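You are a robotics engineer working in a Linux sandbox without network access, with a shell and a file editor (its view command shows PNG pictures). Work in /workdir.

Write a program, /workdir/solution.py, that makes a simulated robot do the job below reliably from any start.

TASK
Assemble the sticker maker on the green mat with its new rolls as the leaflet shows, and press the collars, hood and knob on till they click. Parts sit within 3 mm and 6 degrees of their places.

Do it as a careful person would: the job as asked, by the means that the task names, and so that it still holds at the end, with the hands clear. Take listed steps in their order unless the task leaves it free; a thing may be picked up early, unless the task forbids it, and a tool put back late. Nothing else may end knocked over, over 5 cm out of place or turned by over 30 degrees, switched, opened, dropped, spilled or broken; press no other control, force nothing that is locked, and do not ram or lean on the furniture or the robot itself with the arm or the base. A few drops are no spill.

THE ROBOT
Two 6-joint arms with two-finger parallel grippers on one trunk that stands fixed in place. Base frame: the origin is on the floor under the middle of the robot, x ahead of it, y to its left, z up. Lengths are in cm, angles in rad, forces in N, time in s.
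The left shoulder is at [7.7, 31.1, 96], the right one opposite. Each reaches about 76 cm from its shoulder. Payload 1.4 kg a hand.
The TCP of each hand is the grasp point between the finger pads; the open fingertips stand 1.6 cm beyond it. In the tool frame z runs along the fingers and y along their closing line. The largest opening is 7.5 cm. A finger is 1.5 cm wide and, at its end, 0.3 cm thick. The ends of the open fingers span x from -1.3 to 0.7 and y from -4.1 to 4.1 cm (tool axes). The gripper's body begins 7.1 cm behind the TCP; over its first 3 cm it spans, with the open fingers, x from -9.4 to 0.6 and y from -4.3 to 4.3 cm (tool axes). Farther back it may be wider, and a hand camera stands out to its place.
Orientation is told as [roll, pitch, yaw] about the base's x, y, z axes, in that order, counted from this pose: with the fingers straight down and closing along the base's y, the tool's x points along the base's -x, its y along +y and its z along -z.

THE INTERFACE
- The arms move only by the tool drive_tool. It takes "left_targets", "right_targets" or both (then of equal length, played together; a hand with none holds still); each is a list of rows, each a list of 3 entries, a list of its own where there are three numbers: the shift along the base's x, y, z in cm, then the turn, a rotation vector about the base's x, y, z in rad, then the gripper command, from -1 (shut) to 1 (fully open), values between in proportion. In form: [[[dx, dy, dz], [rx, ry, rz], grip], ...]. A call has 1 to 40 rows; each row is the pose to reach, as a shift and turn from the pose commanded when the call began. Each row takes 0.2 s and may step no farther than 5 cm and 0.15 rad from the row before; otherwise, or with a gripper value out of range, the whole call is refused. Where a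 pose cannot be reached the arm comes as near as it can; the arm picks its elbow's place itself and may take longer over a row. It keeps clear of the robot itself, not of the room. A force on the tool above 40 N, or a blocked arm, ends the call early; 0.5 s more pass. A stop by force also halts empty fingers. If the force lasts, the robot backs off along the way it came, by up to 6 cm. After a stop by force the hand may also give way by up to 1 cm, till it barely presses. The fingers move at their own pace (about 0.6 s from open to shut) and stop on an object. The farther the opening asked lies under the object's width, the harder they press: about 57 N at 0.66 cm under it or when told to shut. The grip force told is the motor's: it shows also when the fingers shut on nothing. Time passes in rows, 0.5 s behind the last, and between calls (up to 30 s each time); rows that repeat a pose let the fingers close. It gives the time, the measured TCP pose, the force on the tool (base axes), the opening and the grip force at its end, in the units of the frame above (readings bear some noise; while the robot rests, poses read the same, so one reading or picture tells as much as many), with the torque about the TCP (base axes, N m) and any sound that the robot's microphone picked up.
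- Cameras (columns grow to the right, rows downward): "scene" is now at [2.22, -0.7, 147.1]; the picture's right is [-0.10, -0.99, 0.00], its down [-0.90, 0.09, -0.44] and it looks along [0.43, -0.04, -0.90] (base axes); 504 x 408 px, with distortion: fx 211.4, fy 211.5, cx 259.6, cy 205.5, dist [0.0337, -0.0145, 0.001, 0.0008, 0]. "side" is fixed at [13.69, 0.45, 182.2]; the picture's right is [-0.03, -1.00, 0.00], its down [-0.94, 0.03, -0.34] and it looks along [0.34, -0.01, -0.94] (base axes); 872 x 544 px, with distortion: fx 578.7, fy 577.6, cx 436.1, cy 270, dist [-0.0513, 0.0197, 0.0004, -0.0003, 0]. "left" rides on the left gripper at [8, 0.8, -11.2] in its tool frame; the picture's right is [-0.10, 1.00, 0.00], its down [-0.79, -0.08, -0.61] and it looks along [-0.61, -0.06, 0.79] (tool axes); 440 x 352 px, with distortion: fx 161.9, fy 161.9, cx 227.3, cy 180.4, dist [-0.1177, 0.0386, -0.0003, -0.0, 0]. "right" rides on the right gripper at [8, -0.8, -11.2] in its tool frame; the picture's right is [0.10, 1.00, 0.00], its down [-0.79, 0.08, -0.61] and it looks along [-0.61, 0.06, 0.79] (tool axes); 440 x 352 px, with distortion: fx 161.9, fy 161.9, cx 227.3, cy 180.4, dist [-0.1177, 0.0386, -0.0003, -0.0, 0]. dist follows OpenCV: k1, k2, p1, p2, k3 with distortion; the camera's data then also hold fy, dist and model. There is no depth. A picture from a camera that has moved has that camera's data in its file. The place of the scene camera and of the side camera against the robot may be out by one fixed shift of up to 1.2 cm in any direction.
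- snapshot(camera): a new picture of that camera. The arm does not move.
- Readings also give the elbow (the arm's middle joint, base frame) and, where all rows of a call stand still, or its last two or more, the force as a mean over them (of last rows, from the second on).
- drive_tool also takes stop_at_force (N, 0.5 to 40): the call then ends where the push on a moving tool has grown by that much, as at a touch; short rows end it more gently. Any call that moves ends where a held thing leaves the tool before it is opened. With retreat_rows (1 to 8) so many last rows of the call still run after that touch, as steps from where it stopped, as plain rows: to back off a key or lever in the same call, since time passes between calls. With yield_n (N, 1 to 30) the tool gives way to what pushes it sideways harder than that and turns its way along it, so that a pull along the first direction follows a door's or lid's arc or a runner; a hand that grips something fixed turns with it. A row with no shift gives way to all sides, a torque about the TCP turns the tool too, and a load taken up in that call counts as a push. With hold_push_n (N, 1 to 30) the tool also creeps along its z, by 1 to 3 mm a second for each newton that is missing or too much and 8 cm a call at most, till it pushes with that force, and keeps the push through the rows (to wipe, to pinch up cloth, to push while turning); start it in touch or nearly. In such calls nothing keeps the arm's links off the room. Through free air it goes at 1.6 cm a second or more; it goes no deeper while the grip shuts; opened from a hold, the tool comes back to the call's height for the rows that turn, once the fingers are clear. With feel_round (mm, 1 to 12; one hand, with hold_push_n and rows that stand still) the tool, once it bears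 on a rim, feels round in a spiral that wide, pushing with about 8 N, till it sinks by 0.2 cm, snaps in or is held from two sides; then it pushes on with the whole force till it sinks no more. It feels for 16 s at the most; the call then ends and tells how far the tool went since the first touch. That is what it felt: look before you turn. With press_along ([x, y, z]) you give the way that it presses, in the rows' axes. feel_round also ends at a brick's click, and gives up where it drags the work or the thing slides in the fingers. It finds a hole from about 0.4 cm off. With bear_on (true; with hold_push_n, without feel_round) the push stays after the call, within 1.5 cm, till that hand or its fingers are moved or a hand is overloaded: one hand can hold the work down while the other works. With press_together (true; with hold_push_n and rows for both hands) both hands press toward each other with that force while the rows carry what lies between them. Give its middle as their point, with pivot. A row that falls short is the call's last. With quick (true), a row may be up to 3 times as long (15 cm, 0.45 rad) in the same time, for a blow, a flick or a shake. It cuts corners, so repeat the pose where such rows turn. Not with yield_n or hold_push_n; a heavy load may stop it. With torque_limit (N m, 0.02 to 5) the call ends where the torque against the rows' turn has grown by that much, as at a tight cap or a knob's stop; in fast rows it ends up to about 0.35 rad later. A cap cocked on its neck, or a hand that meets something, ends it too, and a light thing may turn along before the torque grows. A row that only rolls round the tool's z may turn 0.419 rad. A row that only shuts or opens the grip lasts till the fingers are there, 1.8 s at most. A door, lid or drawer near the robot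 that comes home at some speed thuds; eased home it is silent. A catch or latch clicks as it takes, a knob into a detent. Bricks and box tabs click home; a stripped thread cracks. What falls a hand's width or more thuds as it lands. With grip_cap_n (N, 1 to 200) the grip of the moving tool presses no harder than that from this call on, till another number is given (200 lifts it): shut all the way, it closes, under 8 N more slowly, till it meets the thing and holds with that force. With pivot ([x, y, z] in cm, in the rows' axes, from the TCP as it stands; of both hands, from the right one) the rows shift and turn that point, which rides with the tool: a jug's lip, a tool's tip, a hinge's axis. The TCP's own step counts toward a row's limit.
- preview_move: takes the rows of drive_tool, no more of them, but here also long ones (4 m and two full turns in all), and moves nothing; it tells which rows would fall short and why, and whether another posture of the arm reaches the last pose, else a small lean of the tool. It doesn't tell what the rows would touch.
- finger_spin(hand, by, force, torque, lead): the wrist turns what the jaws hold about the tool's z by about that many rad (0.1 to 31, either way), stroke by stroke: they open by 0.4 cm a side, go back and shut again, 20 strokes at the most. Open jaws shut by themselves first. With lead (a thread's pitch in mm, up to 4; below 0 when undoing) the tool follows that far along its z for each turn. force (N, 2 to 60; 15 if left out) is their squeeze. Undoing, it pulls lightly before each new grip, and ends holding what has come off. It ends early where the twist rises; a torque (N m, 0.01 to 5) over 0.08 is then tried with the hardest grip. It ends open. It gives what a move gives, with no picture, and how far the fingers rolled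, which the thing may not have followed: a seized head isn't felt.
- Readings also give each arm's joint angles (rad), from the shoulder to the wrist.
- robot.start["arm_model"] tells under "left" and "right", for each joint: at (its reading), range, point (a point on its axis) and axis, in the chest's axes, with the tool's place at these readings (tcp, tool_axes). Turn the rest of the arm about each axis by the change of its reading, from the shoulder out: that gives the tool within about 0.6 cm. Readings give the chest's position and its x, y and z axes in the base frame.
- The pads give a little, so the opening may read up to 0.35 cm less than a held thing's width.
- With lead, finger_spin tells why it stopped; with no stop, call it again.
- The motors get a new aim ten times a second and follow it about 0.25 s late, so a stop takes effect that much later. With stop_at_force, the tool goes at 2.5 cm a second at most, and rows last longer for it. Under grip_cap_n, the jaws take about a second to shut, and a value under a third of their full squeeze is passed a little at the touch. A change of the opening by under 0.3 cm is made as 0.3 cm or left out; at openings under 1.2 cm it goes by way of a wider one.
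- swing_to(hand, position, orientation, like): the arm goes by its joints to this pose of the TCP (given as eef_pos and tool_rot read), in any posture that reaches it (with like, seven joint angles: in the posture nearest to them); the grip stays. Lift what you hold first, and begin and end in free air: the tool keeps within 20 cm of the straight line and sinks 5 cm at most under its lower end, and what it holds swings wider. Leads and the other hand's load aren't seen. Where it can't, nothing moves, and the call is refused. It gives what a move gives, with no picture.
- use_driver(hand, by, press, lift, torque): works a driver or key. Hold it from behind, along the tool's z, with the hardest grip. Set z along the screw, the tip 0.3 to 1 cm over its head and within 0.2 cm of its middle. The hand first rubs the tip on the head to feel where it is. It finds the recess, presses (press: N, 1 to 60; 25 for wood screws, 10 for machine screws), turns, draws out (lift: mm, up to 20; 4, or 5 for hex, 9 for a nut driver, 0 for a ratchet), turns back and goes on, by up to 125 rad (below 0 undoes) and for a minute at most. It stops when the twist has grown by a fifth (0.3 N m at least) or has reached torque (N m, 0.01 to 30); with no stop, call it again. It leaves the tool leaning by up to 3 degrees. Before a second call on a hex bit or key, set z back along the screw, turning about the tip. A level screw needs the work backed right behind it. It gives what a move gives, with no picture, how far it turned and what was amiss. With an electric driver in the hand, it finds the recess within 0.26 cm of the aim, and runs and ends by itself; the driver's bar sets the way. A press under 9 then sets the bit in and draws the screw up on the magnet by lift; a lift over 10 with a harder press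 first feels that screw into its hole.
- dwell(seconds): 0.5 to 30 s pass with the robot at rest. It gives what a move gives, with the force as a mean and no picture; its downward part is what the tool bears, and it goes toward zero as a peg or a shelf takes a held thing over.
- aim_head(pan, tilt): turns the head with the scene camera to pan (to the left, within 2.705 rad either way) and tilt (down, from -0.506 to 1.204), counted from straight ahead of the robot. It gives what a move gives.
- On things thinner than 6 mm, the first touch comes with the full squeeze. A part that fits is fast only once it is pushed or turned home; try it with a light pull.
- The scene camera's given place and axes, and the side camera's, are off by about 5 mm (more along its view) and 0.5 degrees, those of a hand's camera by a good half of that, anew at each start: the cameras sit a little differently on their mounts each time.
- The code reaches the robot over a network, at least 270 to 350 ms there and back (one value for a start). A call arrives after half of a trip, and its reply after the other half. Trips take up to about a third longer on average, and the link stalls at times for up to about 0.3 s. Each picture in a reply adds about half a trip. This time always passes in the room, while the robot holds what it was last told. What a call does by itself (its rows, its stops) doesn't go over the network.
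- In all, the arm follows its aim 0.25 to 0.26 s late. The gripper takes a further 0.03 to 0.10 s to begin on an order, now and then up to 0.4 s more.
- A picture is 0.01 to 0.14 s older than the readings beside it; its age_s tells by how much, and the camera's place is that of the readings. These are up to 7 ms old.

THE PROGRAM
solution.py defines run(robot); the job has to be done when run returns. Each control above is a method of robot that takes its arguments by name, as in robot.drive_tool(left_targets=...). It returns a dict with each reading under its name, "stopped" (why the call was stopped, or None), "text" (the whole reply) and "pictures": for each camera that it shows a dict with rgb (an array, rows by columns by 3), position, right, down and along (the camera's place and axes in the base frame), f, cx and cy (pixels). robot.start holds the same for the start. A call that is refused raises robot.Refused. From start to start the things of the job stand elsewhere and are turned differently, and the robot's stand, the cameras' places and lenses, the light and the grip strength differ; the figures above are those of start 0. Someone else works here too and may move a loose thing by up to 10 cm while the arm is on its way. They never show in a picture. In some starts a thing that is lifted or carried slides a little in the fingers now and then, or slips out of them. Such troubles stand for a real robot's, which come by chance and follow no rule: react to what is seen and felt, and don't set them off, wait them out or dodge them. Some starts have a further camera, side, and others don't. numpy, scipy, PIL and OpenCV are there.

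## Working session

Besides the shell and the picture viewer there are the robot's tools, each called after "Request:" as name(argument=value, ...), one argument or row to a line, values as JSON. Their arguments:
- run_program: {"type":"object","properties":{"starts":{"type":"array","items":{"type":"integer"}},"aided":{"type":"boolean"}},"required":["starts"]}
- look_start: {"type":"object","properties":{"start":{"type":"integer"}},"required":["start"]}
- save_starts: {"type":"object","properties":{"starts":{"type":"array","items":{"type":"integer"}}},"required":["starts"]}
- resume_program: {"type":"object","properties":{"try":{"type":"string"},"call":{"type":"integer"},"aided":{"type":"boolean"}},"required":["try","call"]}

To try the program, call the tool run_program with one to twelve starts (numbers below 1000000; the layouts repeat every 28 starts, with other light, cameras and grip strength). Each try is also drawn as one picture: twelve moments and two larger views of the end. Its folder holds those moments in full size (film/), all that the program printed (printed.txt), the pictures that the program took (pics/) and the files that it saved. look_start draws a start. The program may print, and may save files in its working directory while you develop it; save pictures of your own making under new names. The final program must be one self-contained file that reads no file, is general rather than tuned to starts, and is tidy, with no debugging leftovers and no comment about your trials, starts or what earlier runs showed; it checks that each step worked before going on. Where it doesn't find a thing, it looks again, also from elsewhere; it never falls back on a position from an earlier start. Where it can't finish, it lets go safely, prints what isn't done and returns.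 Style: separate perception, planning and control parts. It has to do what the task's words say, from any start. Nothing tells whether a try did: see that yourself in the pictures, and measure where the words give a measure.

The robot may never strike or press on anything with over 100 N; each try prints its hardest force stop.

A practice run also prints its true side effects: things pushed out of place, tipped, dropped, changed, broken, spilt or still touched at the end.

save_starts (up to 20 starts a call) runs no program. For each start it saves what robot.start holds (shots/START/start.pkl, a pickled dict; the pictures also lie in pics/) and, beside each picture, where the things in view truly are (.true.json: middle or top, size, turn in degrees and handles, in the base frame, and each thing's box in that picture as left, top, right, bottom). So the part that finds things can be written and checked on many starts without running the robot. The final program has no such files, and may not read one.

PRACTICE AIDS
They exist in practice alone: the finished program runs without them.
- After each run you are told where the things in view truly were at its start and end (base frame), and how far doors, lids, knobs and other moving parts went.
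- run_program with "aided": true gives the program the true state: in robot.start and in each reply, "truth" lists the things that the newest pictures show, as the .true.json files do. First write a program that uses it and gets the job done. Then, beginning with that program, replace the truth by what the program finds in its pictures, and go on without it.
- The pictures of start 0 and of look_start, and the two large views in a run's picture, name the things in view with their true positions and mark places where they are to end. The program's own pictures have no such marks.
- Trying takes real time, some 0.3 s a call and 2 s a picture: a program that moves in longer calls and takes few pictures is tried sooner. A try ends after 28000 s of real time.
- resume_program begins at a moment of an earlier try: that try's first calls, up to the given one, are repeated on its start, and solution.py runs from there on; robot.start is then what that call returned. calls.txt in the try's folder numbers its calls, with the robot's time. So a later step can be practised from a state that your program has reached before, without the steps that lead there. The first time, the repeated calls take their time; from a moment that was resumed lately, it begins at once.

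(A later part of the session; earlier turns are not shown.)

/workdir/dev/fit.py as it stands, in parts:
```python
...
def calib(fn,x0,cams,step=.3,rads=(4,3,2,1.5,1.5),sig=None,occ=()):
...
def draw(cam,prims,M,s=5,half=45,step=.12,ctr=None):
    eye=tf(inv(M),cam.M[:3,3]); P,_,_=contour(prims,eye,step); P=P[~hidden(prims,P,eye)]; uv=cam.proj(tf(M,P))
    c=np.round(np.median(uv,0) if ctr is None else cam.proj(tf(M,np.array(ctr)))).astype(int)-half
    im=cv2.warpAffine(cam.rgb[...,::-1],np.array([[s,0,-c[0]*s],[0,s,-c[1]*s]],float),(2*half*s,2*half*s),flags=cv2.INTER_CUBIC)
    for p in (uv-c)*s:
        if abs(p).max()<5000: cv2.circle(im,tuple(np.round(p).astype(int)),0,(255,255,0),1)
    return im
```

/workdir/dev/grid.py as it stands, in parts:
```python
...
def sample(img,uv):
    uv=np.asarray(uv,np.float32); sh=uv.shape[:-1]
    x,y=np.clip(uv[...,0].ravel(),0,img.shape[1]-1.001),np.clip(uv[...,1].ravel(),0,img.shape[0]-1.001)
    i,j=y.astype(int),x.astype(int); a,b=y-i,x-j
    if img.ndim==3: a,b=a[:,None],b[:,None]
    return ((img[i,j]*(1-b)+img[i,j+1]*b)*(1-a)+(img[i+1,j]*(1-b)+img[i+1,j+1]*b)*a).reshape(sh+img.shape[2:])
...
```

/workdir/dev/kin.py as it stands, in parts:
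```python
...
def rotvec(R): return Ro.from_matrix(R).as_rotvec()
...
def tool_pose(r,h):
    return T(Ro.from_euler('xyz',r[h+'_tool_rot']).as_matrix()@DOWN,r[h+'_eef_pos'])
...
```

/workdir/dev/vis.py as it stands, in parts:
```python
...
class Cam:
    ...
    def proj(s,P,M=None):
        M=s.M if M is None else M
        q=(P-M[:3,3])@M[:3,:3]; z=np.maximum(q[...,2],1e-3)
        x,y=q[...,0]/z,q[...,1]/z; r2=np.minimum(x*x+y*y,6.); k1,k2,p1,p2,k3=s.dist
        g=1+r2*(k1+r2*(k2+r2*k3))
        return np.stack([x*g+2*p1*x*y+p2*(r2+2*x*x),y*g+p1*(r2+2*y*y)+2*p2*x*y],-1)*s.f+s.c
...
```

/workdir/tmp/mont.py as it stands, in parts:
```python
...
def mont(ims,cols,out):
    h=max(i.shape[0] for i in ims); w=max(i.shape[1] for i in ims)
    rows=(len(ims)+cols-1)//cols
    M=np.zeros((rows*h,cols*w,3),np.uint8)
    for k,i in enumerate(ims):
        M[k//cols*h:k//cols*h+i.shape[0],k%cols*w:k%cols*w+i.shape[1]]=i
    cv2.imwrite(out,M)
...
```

View /workdir/start0/pics/000_side.png

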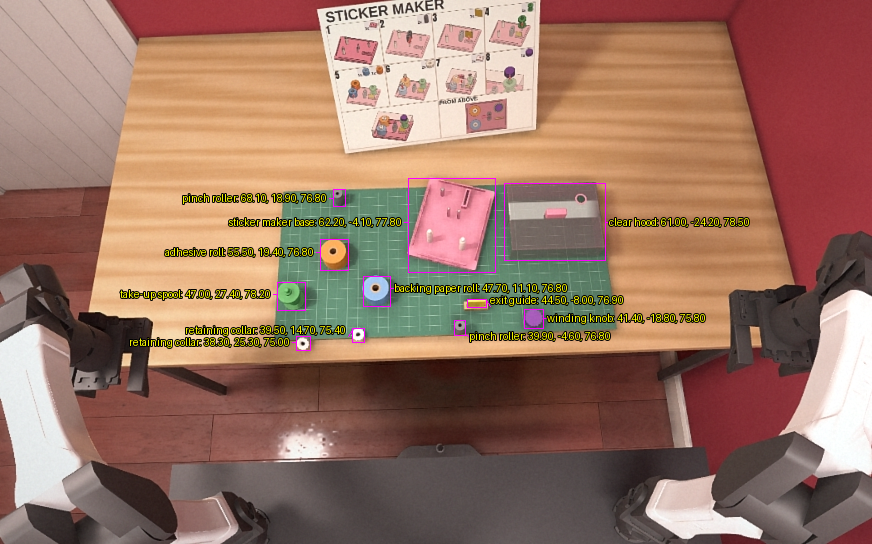

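```bash
cd /workdir; cat > dev/truth.py <<'E'
import json,glob,numpy as np
SH={'sticker maker base':'base','adhesive roll':'orange','pinch roller':'roller','backing paper roll':'blue','take-up spool':'spool','exit guide':'guide','retaining collar':'collar','clear hood':'hood','winding knob':'knob','green project board':'mat'}
def truth(s):
    out=[]
    for f in sorted(glob.glob(f'/workdir/shots/{s}/pics/*.true.json')):
        for t in json.load(open(f))['things']:
            if not any(o['name']==t['name'] and o['centre']==t['centre'] for o in out): t['k']=SH.get(t['name'],t['name']); out.append(t)
    return out
if __name__=='__main__':
    for s in range(28):
        T=sorted(truth(s),key=lambda t:t['k'])
        print(s,' '.join('%s(%d,%d%s%s)'%(t['k'][:2] if t['k'] not in('roller','collar') else t['k'][:3],t['centre'][0],t['centre'][1],' y%d'%t['yaw'] if t['k'] in('base','hood') else '',' t%d'%t['tilt'] if t['tilt'] else '') for t in T if t['k']!='guide'))
E
python dev/truth.py; cd dev; python - <<'E'
import pickle,sys; sys.path.insert(0,'../tmp')
from fit import *; from mont import mont
D=pickle.load(open('cams3.pkl','rb'))
mont([cv2.resize(c.rgb[:260,:,::-1],None,fx=1.5,fy=1.5,interpolation=cv2.INTER_CUBIC) for c in D if c.tag=='hood'],2,'../tmp/a.png')
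E
```

```text
0 ba(62,-4 y-16) bl(47,11) col(38,25 t32) col(39,14) ho(61,-24 y-90) kn(41,-18) or(55,19) rol(39,-4) rol(68,18) sp(47,27)
1 ba(43,3 y-90) bl(56,12 t19) col(32,-7) col(50,35) ho(47,-16 y17) kn(23,8 t28) ma(40,3) or(54,25) rol(34,28) rol(41,16) sp(47,16)
2 ba(42,-4 y-90) bl(27,23) col(36,23) col(52,0) ho(43,-28 y0) kn(29,-28) ma(39,-4) or(56,10 t18) rol(45,13) rol(38,18) sp(54,-6) st(72,-10)
3 ba(54,5 y166) bl(50,31) col(29,-9) col(61,21 t37) ho(51,-19 y-90) kn(40,-11) ma(45,3) or(32,20) rol(31,-2) rol(60,28) sp(34,-22)
4 ba(53,-7 y-90) bl(65,15) col(34,22) col(39,20) ho(59,-31 y-78) kn(35,-30) ma(50,-7) or(67,22 t16) rol(30,-2 t90) rol(46,24) sp(71,-7 t90)
5 ba(48,0 y25) bl(30,26) col(53,28) col(34,16) ho(43,-20 y-167) kn(28,-13) ma(39,-1) or(38,22) rol(57,16 t90) rol(47,33 t90) sp(23,6) st(73,-3)
6 ba(56,6 y177) bl(34,34) col(47,40) col(51,26) ho(54,-16 y-108) kn(38,15) ma(49,8) or(67,25 t19) rol(61,18) rol(52,17) sp(34,24)
7 ba(48,-1 y-89) bl(55,24) col(29,5) col(58,19) ho(52,-25 y95) kn(33,-24) ma(44,-1) or(28,22) rol(36,25) rol(59,6) sp(29,11)
8 ba(55,4 y-121) bl(32,9) col(37,16) col(34,24) ho(50,-19 y-91) kn(34,-11) ma(44,3) or(56,27) rol(38,22) rol(38,29) sp(33,-21)
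9 ba(58,6 y-92) bl(51,23) col(43,16) col(42,30) ho(62,-18 y-138) kn(71,3 t22) ma(54,6) or(59,34) rol(41,21) rol(49,31) sp(43,7)
10 ba(58,-8 y100) bl(56,24) col(59,15) col(43,14) ho(57,-33 y115) kn(36,-30) ma(49,-8) or(45,24) rol(39,23) rol(50,16) sp(37,3)
11 ba(43,4 y-90) bl(24,33) col(32,24) col(34,18) ho(46,-17 y-90) kn(33,-7) ma(40,4) or(55,31) rol(35,36) rol(42,29) sp(25,-8)
12 ba(43,-2 y-90) bl(44,11) col(29,2) col(49,27) ho(44,-22 y6) kn(23,7 t29) ma(40,-2) or(30,21) rol(36,12) rol(25,-3) sp(54,4)
13 ba(54,-1 y110) bl(46,15) col(60,19) col(51,21) ho(49,-28 y80) kn(28,-18 t25) ma(45,-2) or(43,32 t18) rol(54,26) rol(31,-12) sp(29,14)
14 ba(47,-14 y-89) bl(53,8) col(52,17) col(32,-15) ho(53,-32 y-9) kn(28,-28) ma(43,-14) or(45,15) rol(33,-12) rol(38,16) sp(28,-21)
15 ba(48,3 y-91) bl(62,1 t18) col(28,14 t31) col(34,14) ho(56,-18 y-100) kn(35,-23) ma(45,3) or(62,26 t19) rol(63,11 t90) rol(38,13) sp(34,29)
16 ba(48,-12 y-90) bl(62,6 t15) col(39,14) col(42,18) ho(51,-37 y-143) kn(29,-23) ma(45,-12) or(48,8) rol(58,-2) rol(55,10) sp(29,-36)
17 ba(42,0 y93) bl(45,29) col(56,32 t46) col(39,21) ho(44,-21 y-107) kn(24,-16) ma(40,3) or(30,13) rol(21,3 t90) rol(24,10) sp(61,22 t89) st(71,-5)
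18 ba(53,3 y-90) bl(55,17) col(66,24 t44) col(36,28) ho(55,-22 y113) kn(33,9 t29) ma(50,3) or(58,28) rol(53,25) rol(41,14) sp(57,41 t89)
19 ba(61,-3 y34) bl(43,24) col(49,25) col(56,14) ho(57,-27 y-15) kn(39,-10) or(62,29 t18) rol(38,7) rol(66,20) sp(56,20)
20 ba(46,-1 y60) bl(55,19) col(30,25) col(23,8 t44) ho(46,-24 y-90) kn(29,-16) ma(40,-2) or(47,26) rol(36,-19) rol(31,11) sp(38,21) st(71,9)
21 ba(55,4 y-40) bl(58,19) col(53,27) col(39,28) ho(56,-19 y-90) kn(39,15) ma(50,3) or(64,33) rol(38,33) rol(36,24) sp(46,32)
22 ba(53,-12 y-91) bl(62,1) col(61,18) col(35,3) ho(55,-34 y-91) kn(40,-40) ma(50,-12) or(66,11) rol(40,-13) rol(38,-1) sp(46,17)
23 ba(53,-1 y-92) bl(58,20) col(42,9) col(34,23 t31) ho(51,-28 y-107) kn(41,-13) ma(49,-1) or(44,21) rol(52,12) rol(63,5) sp(45,31)
24 ba(48,7 y-88) bl(46,41 t15) col(39,-10) col(55,33) ho(51,-15 y-88) kn(33,-6) ma(45,7) or(55,26) rol(39,18) rol(37,36) sp(30,34)
25 ba(65,-3 y83) bl(59,11) col(42,14) col(46,-12) ho(51,-26 y-99) kn(39,-4) ma(55,-2) or(62,27) rol(36,21 t90) rol(53,26) sp(44,25)
26 ba(48,-3 y-88) bl(61,15 t19) col(54,12) col(46,19) ho(53,-26 y-7) kn(60,-11) ma(44,-3) or(46,26) rol(32,1) rol(62,21 t90) sp(29,-5)
27 ba(52,3 y-1 t1) bl(38,25) col(55,33) col(25,25) ho(45,-23 y94) kn(23,-14 t24) ma(40,3) or(57,20 t18) rol(30,30) rol(43,21) sp(47,14)
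```

View /workdir/tmp/a.png

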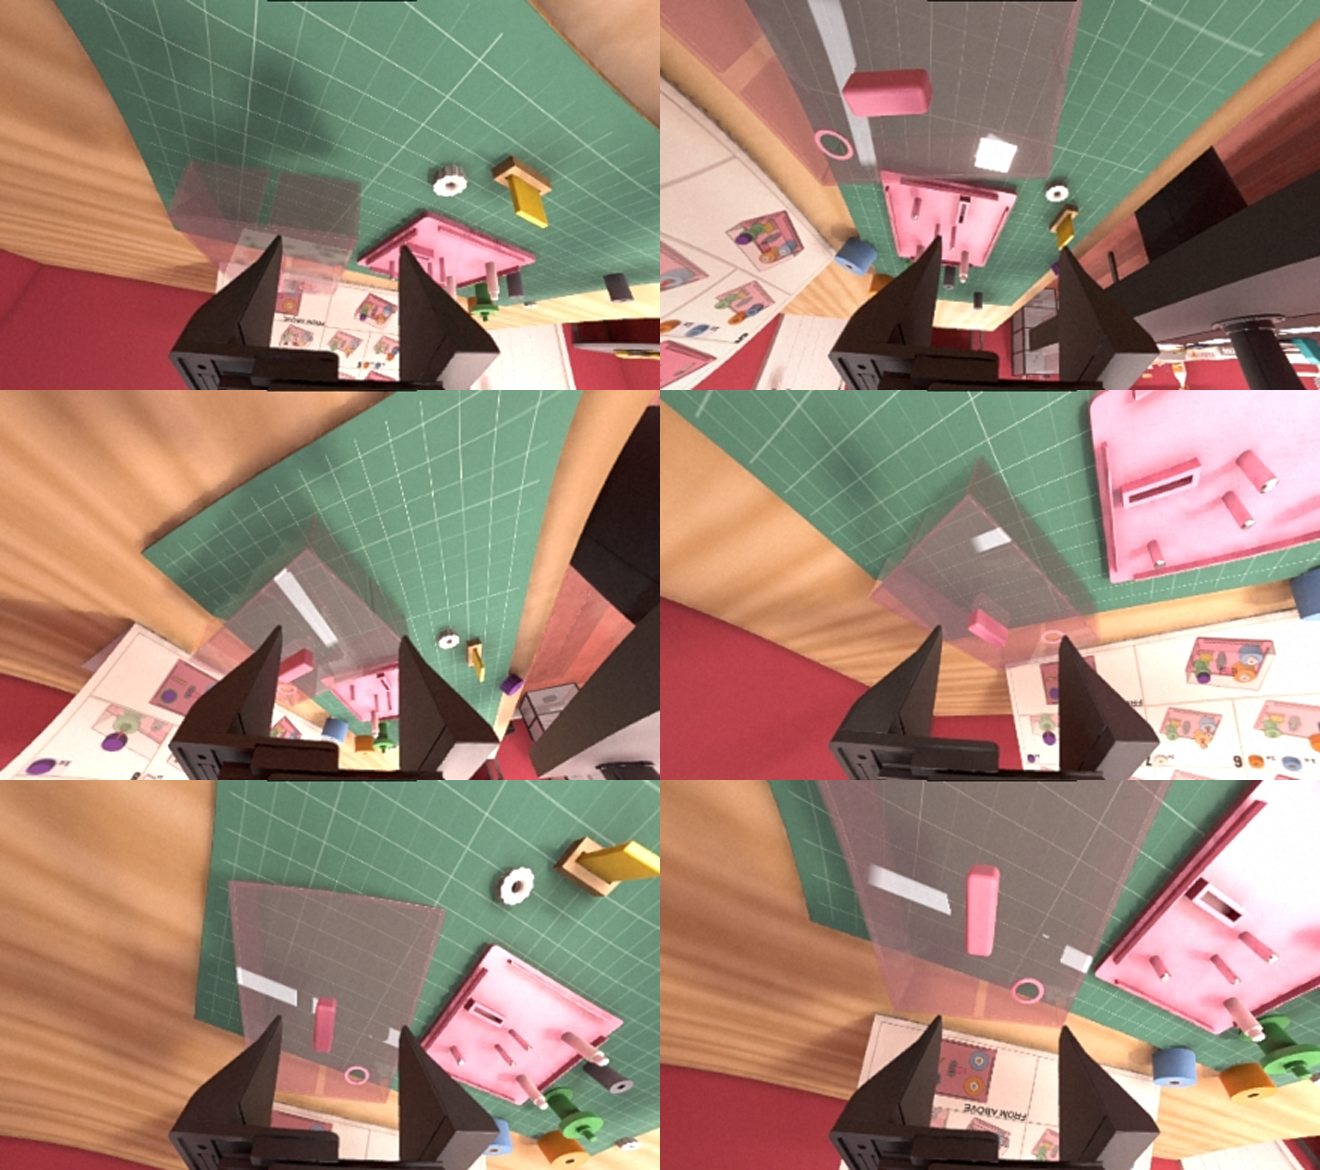

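```bash
cd /workdir/dev; cat t4.py; cat > t8.py <<'E'
import pickle,sys; sys.path.insert(0,'../tmp')
from fit import *; from mont import mont
np.set_printoptions(precision=3,suppress=True,linewidth=170)
D=pickle.load(open('cams3.pkl','rb')); H=[c for c in D if c.tag=='hood']
C1=pickle.load(open('cams1.pkl','rb'))
nm='X Y yaw hx hy h bx by bz0 bz1 rx ry r0 r1'.split()
def g(x):
    v=dict(zip(nm,x))
    return [('b',0,0,v['hx'],v['hy'],0,v['h']),('b',0,0,v['bx'],v['by'],v['bz0'],v['bz1']),('r',v['rx'],v['ry'],v['r0'],v['h']+.02),('r',v['rx'],v['ry'],v['r1'],v['h']+.02)],T(Rz(v['yaw']),[v['X'],v['Y'],74.9])
x0=[47.1,-16.9,np.radians(17),9,7,5.7,2.2,.6,5.7,7.3,5.5,3.4,.7,1.0]
x,sd,m=calib(g,x0,H[1:],step=.3,rads=(4,3,2,1.5,1.2,1.2))
print(m,' '.join('%s %.3f'%a for a in zip(nm,x)),sd)
mont([draw(c,*g(x),s=5,half=65,step=.25,ctr=k) for c,k in ((H[1],[3,1,6]),(H[5],[3,1,6]),(H[3],[0,0,4]),(H[0],[-4,0,3]))],2,'../tmp/a.png')
E
python t8.py
```

```text
import pickle,sys; sys.path.insert(0,'../tmp')
from fit import *; from mont import mont
np.set_printoptions(precision=3,suppress=True,linewidth=170)
C1=pickle.load(open('cams1.pkl','rb'))[:11]; O=pickle.load(open('cams2.pkl','rb'))
C=C1+[c for c in O['005_start1'] if c.hand=='left' and c.tag=='rand']
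pickle.dump(C,open('camsL.pkl','wb'))
names='X Y yaw hx hy fz sx sy sr sh tr th px py pr ph qx qy qr qh gx gy ghx ghy gh ihx ihy rh rx0 rxw ry0 ryw rxl ryl'.split()
def fn(x):
    v=dict(zip(names,x)); g=lambda s:[v[k] for k in s.split()]; fz=v['fz']
    pr=[('b',0,0,v['hx'],v['hy'],0,fz)]
    for s in (-1,1):
        pr+=[('c',v['sx'],s*v['sy'],v['sr'],fz,v['sh']),('c',v['sx'],s*v['sy'],v['tr'],v['sh'],v['th']),('c',v['px'],s*v['py'],v['pr'],fz,v['ph'])]
        pr+=[('b',s*v['rx0'],0,v['rxw'],v['rxl'],fz,v['rh']),('b',0,s*v['ry0'],v['ryl'],v['ryw'],fz,v['rh'])]
    pr+=[('c',*g('qx qy qr fz qh')),('b',*g('gx gy ghx ghy fz gh')),('b',*g('gx gy ihx ihy'),v['gh']-.001,v['gh'])]
    return pr,T(Rz(v['yaw']),[v['X'],v['Y'],74.9])
x0=[43.5,3,-np.pi/2,8.95,6.95,.4,-5.3,3.3,.55,4.6,.4,5.7,1.2,1.1,.25,3.6,5.6,3.6,.3,3.0,5.8,-1.4,2.1,.6,1.4,1.75,.25,1.1,8.3,.2,6.3,.2,5,7]
if __name__=='__main__':
    x,sd,m=calib(fn,x0,C,rads=(3,2,2,1.5,1.5,1.2,1.2))
    print(m,' '.join('%s %.3f(%.3f)'%a for a in zip(names,x,sd)))
    pr,M=fn(x); pickle.dump(x,open('basex.pkl','wb'))
    mont([draw(C[k],pr,M,s=4,half=90) for k in (1,3,4,5)],2,'../tmp/a.png')
0.14681215581551987 X 47.126 Y -16.889 yaw 0.288 hx 9.006 hy 6.996 h 5.315 bx 1.966 by 0.692 bz0 5.623 bz1 7.158 rx 5.600 ry 3.391 r0 0.825 r1 0.825 [0.006 0.004 0.001 0.006 0.004 0.007 0.009 0.006 0.018 0.012 0.011 0.01  0.009 0.009]
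```

View /workdir/tmp/a.png

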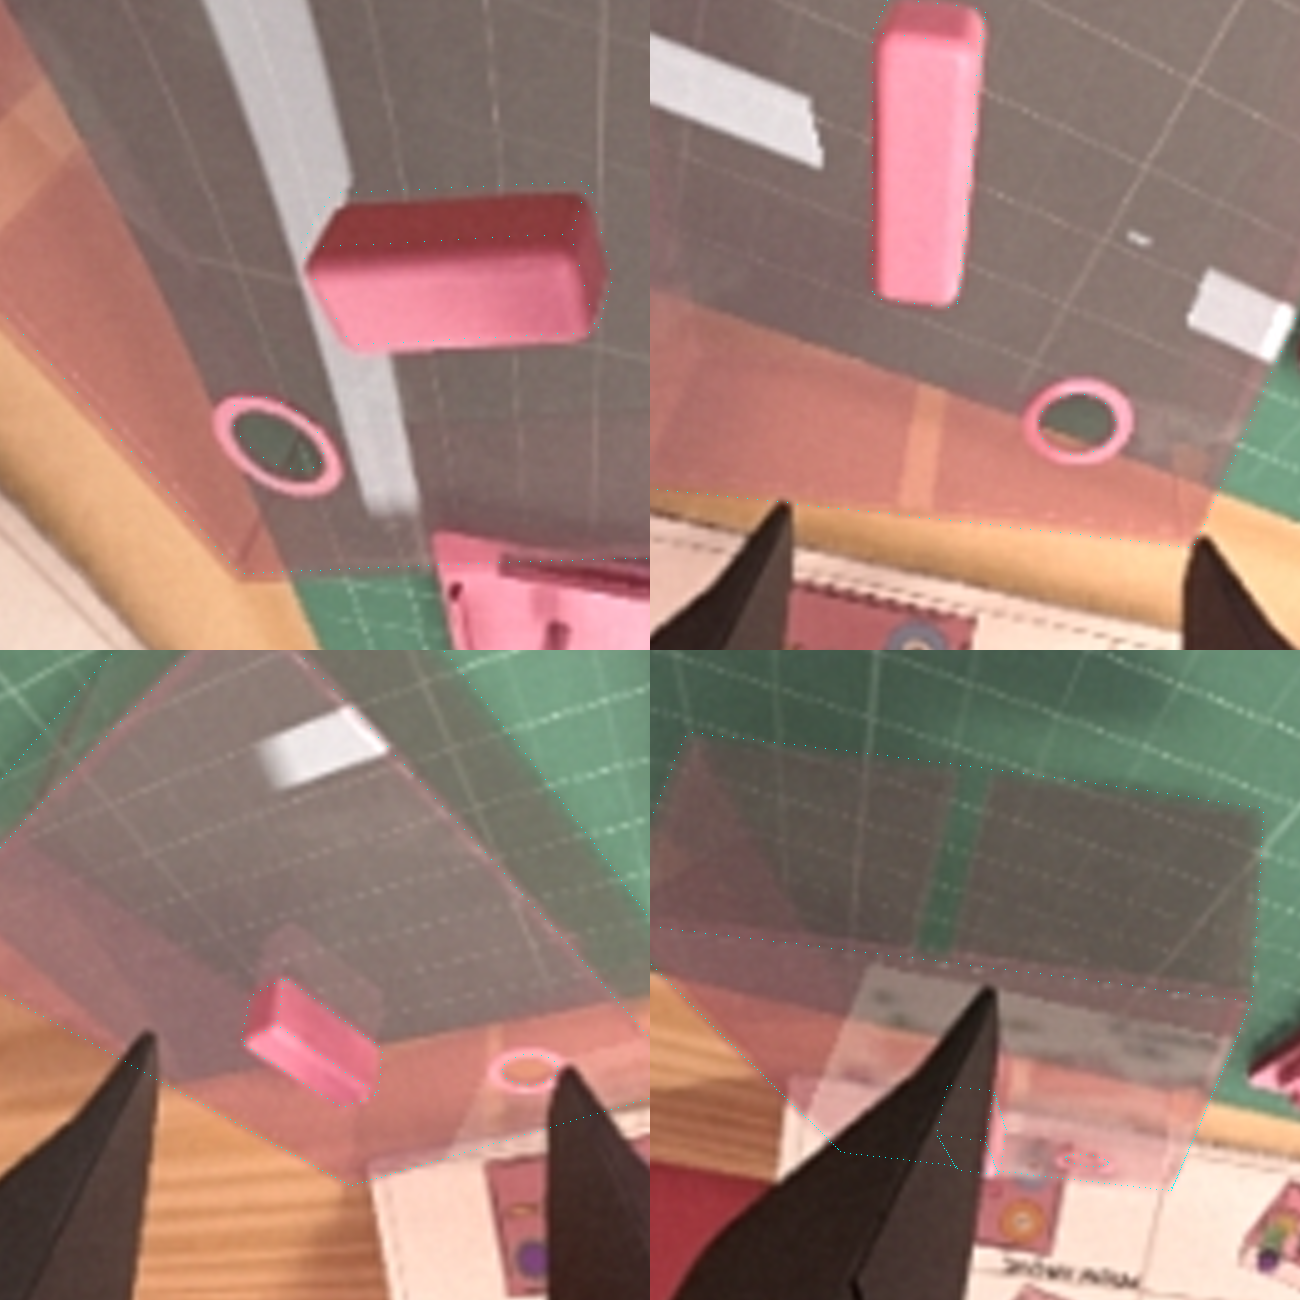

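```bash
cd /workdir/dev; python - <<'E'
import pickle,sys; sys.path.insert(0,'../tmp')
from fit import *; from mont import mont
D=pickle.load(open('cams3.pkl','rb'))
O=[c for c in D if c.tag=='own']
print([c.r['left_grip_width'] for c in O])
g=lambda im:(255*(im/255.)**.6).astype(np.uint8)
mont([cv2.resize(g(c.rgb[145:275,100:340,::-1]),None,fx=3,fy=3,interpolation=cv2.INTER_CUBIC) for c in O],2,'../tmp/a.png')
E
```

```text
[7.49, 5.62, 3.82, 1.91, 0.79, 0.0]
```

View /workdir/tmp/a.png

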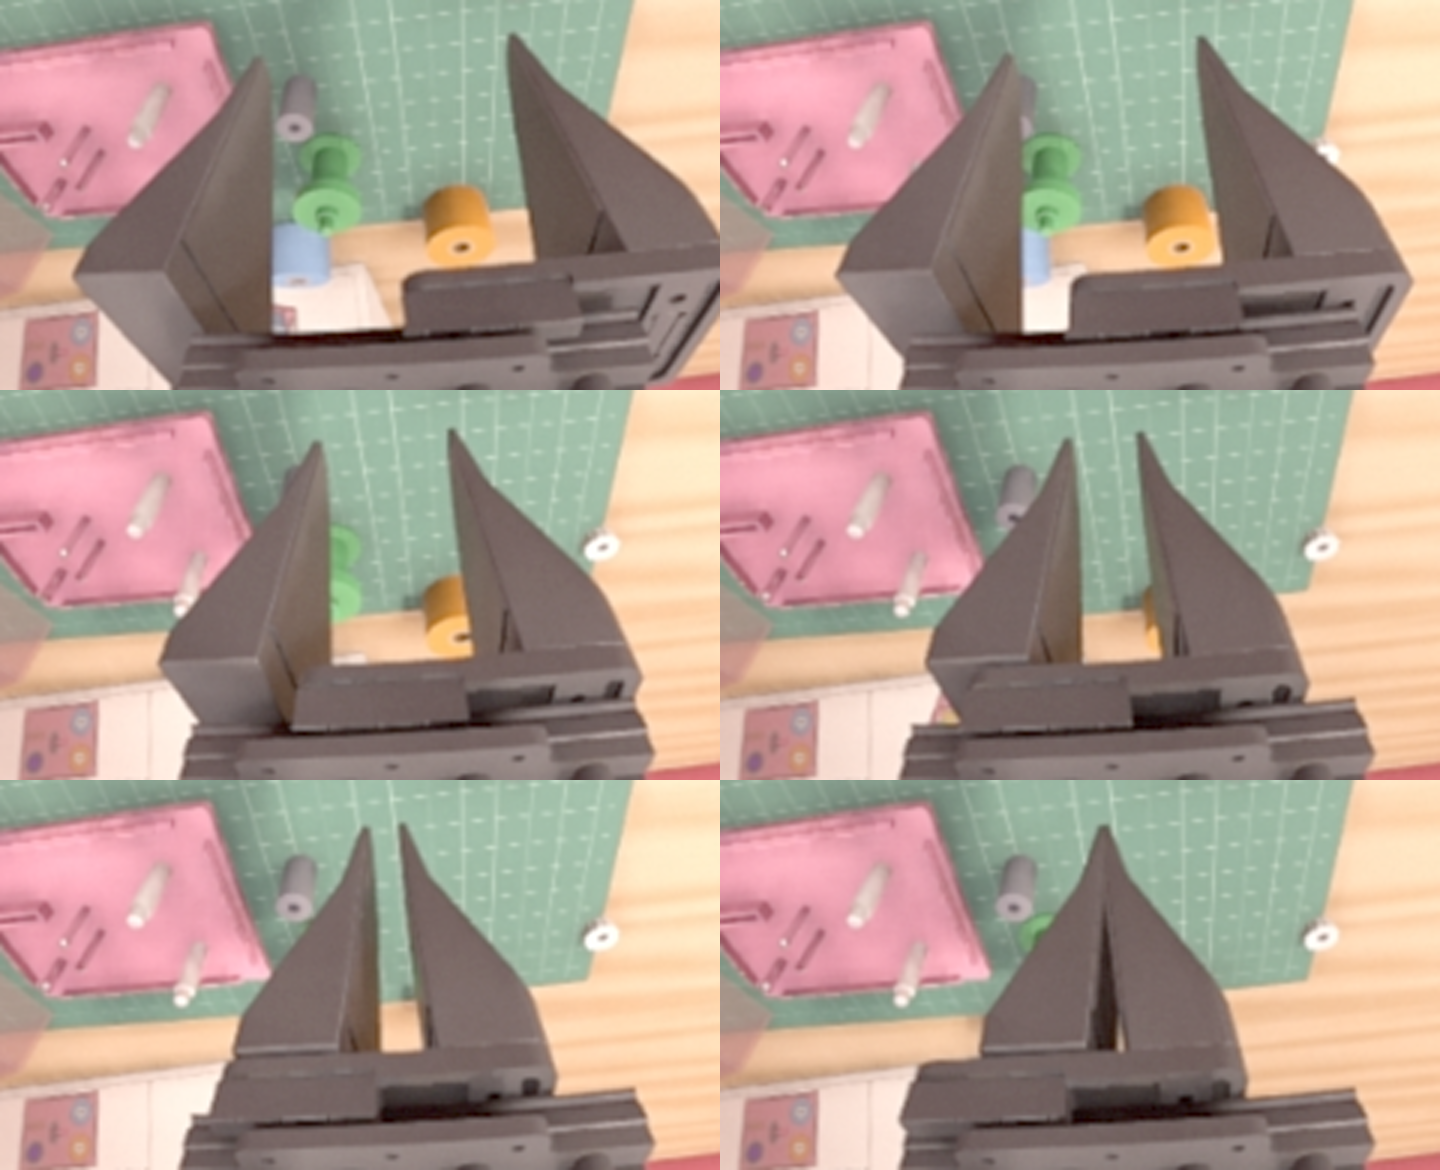

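```bash
cd /workdir/dev; cat > t9.py <<'E'
import pickle,sys; sys.path.insert(0,'../tmp')
from fit import *; from mont import mont
import scipy.sparse as sp
np.set_printoptions(precision=3,suppress=True,linewidth=170)
D=pickle.load(open('cams3.pkl','rb'))
V=[]
for s in range(28):
    d=pickle.load(open(f'../shots/{s}/start.pkl','rb'))
    for k,h in enumerate(SIDE):
        c=Cam(d['pictures'][h]); V.append((c,2*s+k,d[h+'_grip_width'],inv(tool_pose(d,h))@c.M0))
print(np.array([v[3][:3,3] for v in V[:8]]))
print(np.array([np.degrees(rotvec(v[3][:3,:3]@V[v[1]%2][3][:3,:3].T)) for v in V[:8]]))
for c in D:
    if c.tag=='own': V.append((c,2,c.r['left_grip_width'],V[2][3]))
ZO=[1.3,.4,-.4,-1.2,-2.5,-3.8]; ZI=[1.2,.2,-1,-2,-3]
g0=np.r_[np.array([[.55,.3],[.6,.5],[.65,.75],[.7,1.1],[.8,1.8],[.9,2.5]]).ravel(),np.array([[-.8,0],[-1.8,0],[-2.9,0],[-3.8,0.1],[-4.9,.2]]).ravel(),.55,.13,1.6]
def pts(g,w):
    A=np.c_[g[:12].reshape(-1,2),ZO]; B=np.c_[g[12:22].reshape(-1,2),ZI]; P=[];Tn=[]
    for L in (A,B):
        for a,b in zip(L[:-1],L[1:]):
            for t in (.17,.5,.83): P.append(a+(b-a)*t); Tn.append(b-a)
    P+= [g[22:25]]*3; Tn+=[[0,1,0]]*3
    P=np.array(P)+[0,w/2,0]; Tn=np.array(Tn)
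    return np.r_[P,P*[1,-1,1]],np.r_[Tn,Tn*[1,-1,1]]
g=g0.copy(); X=np.zeros((56,6))
def mnt(v,x): return T(rot(x[3:])@v[3][:3,:3],v[3][:3,3]+x[:3])
def meas(c,uv,n,rad,sg):
    im=np.log(c.rgb.astype(np.float32).mean(2)+40)
    t=np.arange(-rad-1,rad+1.01,.5); tg=n[:,::-1]*[1,-1]
    pr=sum(sample(im,uv[:,None]+n[:,None]*t[:,None]+s*tg[:,None]) for s in (-.5,0,.5))/3
    gg=(pr[:,2:]-pr[:,:-2])*sg[:,None]; t=t[1:-1]
    k=np.argmax(gg[:,1:-1],1)+1; i=np.arange(len(k)); a,b,c=gg[i,k-1],gg[i,k],gg[i,k+1]
    return t[k]+np.clip(.25*(a-c)/np.minimum(a-2*b+c,-1e-3),-.5,.5),b
for it,rad in enumerate((8,8,6,4,3,2,2,2,2)):
    H=np.zeros((25+336,)*2); b=np.zeros(25+336); R=[]
    for v in V:
        c,k,w,_=v; P,Tn=pts(g,w); M=mnt(v,X[k]); uv=c.proj(P,M); t=c.proj(P+.01*Tn,M)-uv; n=t[:,::-1]*[1,-1]/np.linalg.norm(t,axis=1)[:,None]
        side=np.r_[[1]*15,[-1]*12,[0]*3]; out=np.zeros((60,3)); out[:,1]=np.r_[side,-side]; out[:,2]=np.r_[side,side]==0
        sg=np.sign(((c.proj(P+.01*out,M)-uv)*n).sum(1))
        d,gr=meas(c,uv,n,rad,sg)
        f=lambda g,x:(c.proj(pts(g,w)[0],mnt(v,x))*n).sum(1); f0=f(g,X[k])
        J=np.array([(f(g+1e-4*e,X[k])-f0)/1e-4 for e in np.eye(25)]+[(f(g,X[k]+1e-5*e)-f0)/1e-5 for e in np.eye(6)]).T
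        W=np.clip(gr/.15,0,1)/(1+(d/(rad*.3))**2)/.3**2*(5 if k==2 else 1)
        if w<1: W[15:27]=W[45:57]=0
        ix=np.r_[:25,25+6*k:31+6*k]; H[np.ix_(ix,ix)]+=J.T@(J*W[:,None]); b[ix]+=J.T@(W*d); R.append(d)
    pw=np.r_[[1/.3**2 if it>1 else 1e5]*25,np.tile([1/.3**2]*3+[1/.005**2]*3,56)]
    dx=np.linalg.solve(H+np.diag(pw),b-pw*np.r_[g-g0,X.ravel()]); g+=dx[:25]; X+=dx[25:].reshape(-1,6)
    print(rad,np.median(abs(np.array(R))))
print(np.c_[g[:12].reshape(-1,2),ZO],np.c_[g[12:22].reshape(-1,2),ZI],g[22:]); print(X.mean(0),X.std(0),abs(X).max(0)); print(np.median(abs(np.array(R)),1).round(2)); print(X[2])
ims=[]
for v in V[:5]+V[-4:-3]:
    c,k,w,_=v; im=cv2.resize(c.rgb[140:260,110:330,::-1],None,fx=3,fy=3,interpolation=cv2.INTER_CUBIC)
    for p in (c.proj(pts(g,w)[0],mnt(v,X[k]))-[110,140]+.5)*3-.5: cv2.circle(im,tuple(np.round(p).astype(int)),1,(255,255,0),-1)
    ims.append(im)
mont(ims,2,'../tmp/a.png')
E
python t9.py
```

```text
[[  7.963   0.696 -11.256]
 [  7.858  -0.873 -11.1  ]
 [  7.993   0.935 -11.296]
 [  8.03   -0.606 -11.101]
 [  8.007   0.861 -11.294]
 [  8.071  -0.634 -11.126]
 [  8.089   0.878 -11.235]
 [  8.137  -0.716 -11.131]]
[[ 0.     0.     0.   ]
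 [ 0.     0.     0.   ]
 [ 0.038  0.048  0.029]
 [-0.016 -0.055 -0.034]
 [-0.056 -0.049 -0.072]
 [ 0.008 -0.16  -0.124]
 [ 0.028 -0.098  0.041]
 [-0.152 -0.114  0.002]]
8 2.513165745629145
8 0.6542368517127648
6 0.31206112478960835
4 0.15747222508266467
3 0.10509551226219668
2 0.10254265851108949
2 0.10450533455659333
2 0.09789885467625006
2 0.0944329043106162
[[ 0.717  0.243  1.3  ]
 [ 0.686  0.435  0.4  ]
 [ 0.655  0.596 -0.4  ]
 [ 0.66   0.746 -1.2  ]
 [ 0.655  1.298 -2.5  ]
 [ 0.639  1.865 -3.8  ]] [[-0.726  0.012  1.2  ]
 [-1.663  0.016  0.2  ]
 [-2.685  0.079 -1.   ]
 [-3.642  0.153 -2.   ]
 [-4.575  0.225 -3.   ]] [0.564 0.13  1.676]
[-0.013  0.054  0.128 -0.001  0.    -0.   ] [0.25  0.203 0.313 0.003 0.003 0.003] [0.724 0.577 0.76  0.008 0.006 0.009]
[0.1  0.08 0.18 0.06 0.16 0.13 0.06 0.08 0.1  0.09 0.08 0.1  0.07 0.08 0.09 0.13 0.08 0.07 0.07 0.12 0.06 0.06 0.06 0.09 0.07 0.1  0.09 0.08 0.1  0.1  0.08 0.13 0.07
 0.16 0.11 0.16 0.15 0.05 0.07 0.18 0.1  0.13 0.06 0.09 0.1  0.08 0.08 0.11 0.07 0.11 0.19 0.08 0.07 0.1  0.07 0.07 0.1  0.11 0.08 0.11 0.21 1.01]
[ 0.161 -0.242  0.125 -0.005 -0.006  0.004]
```

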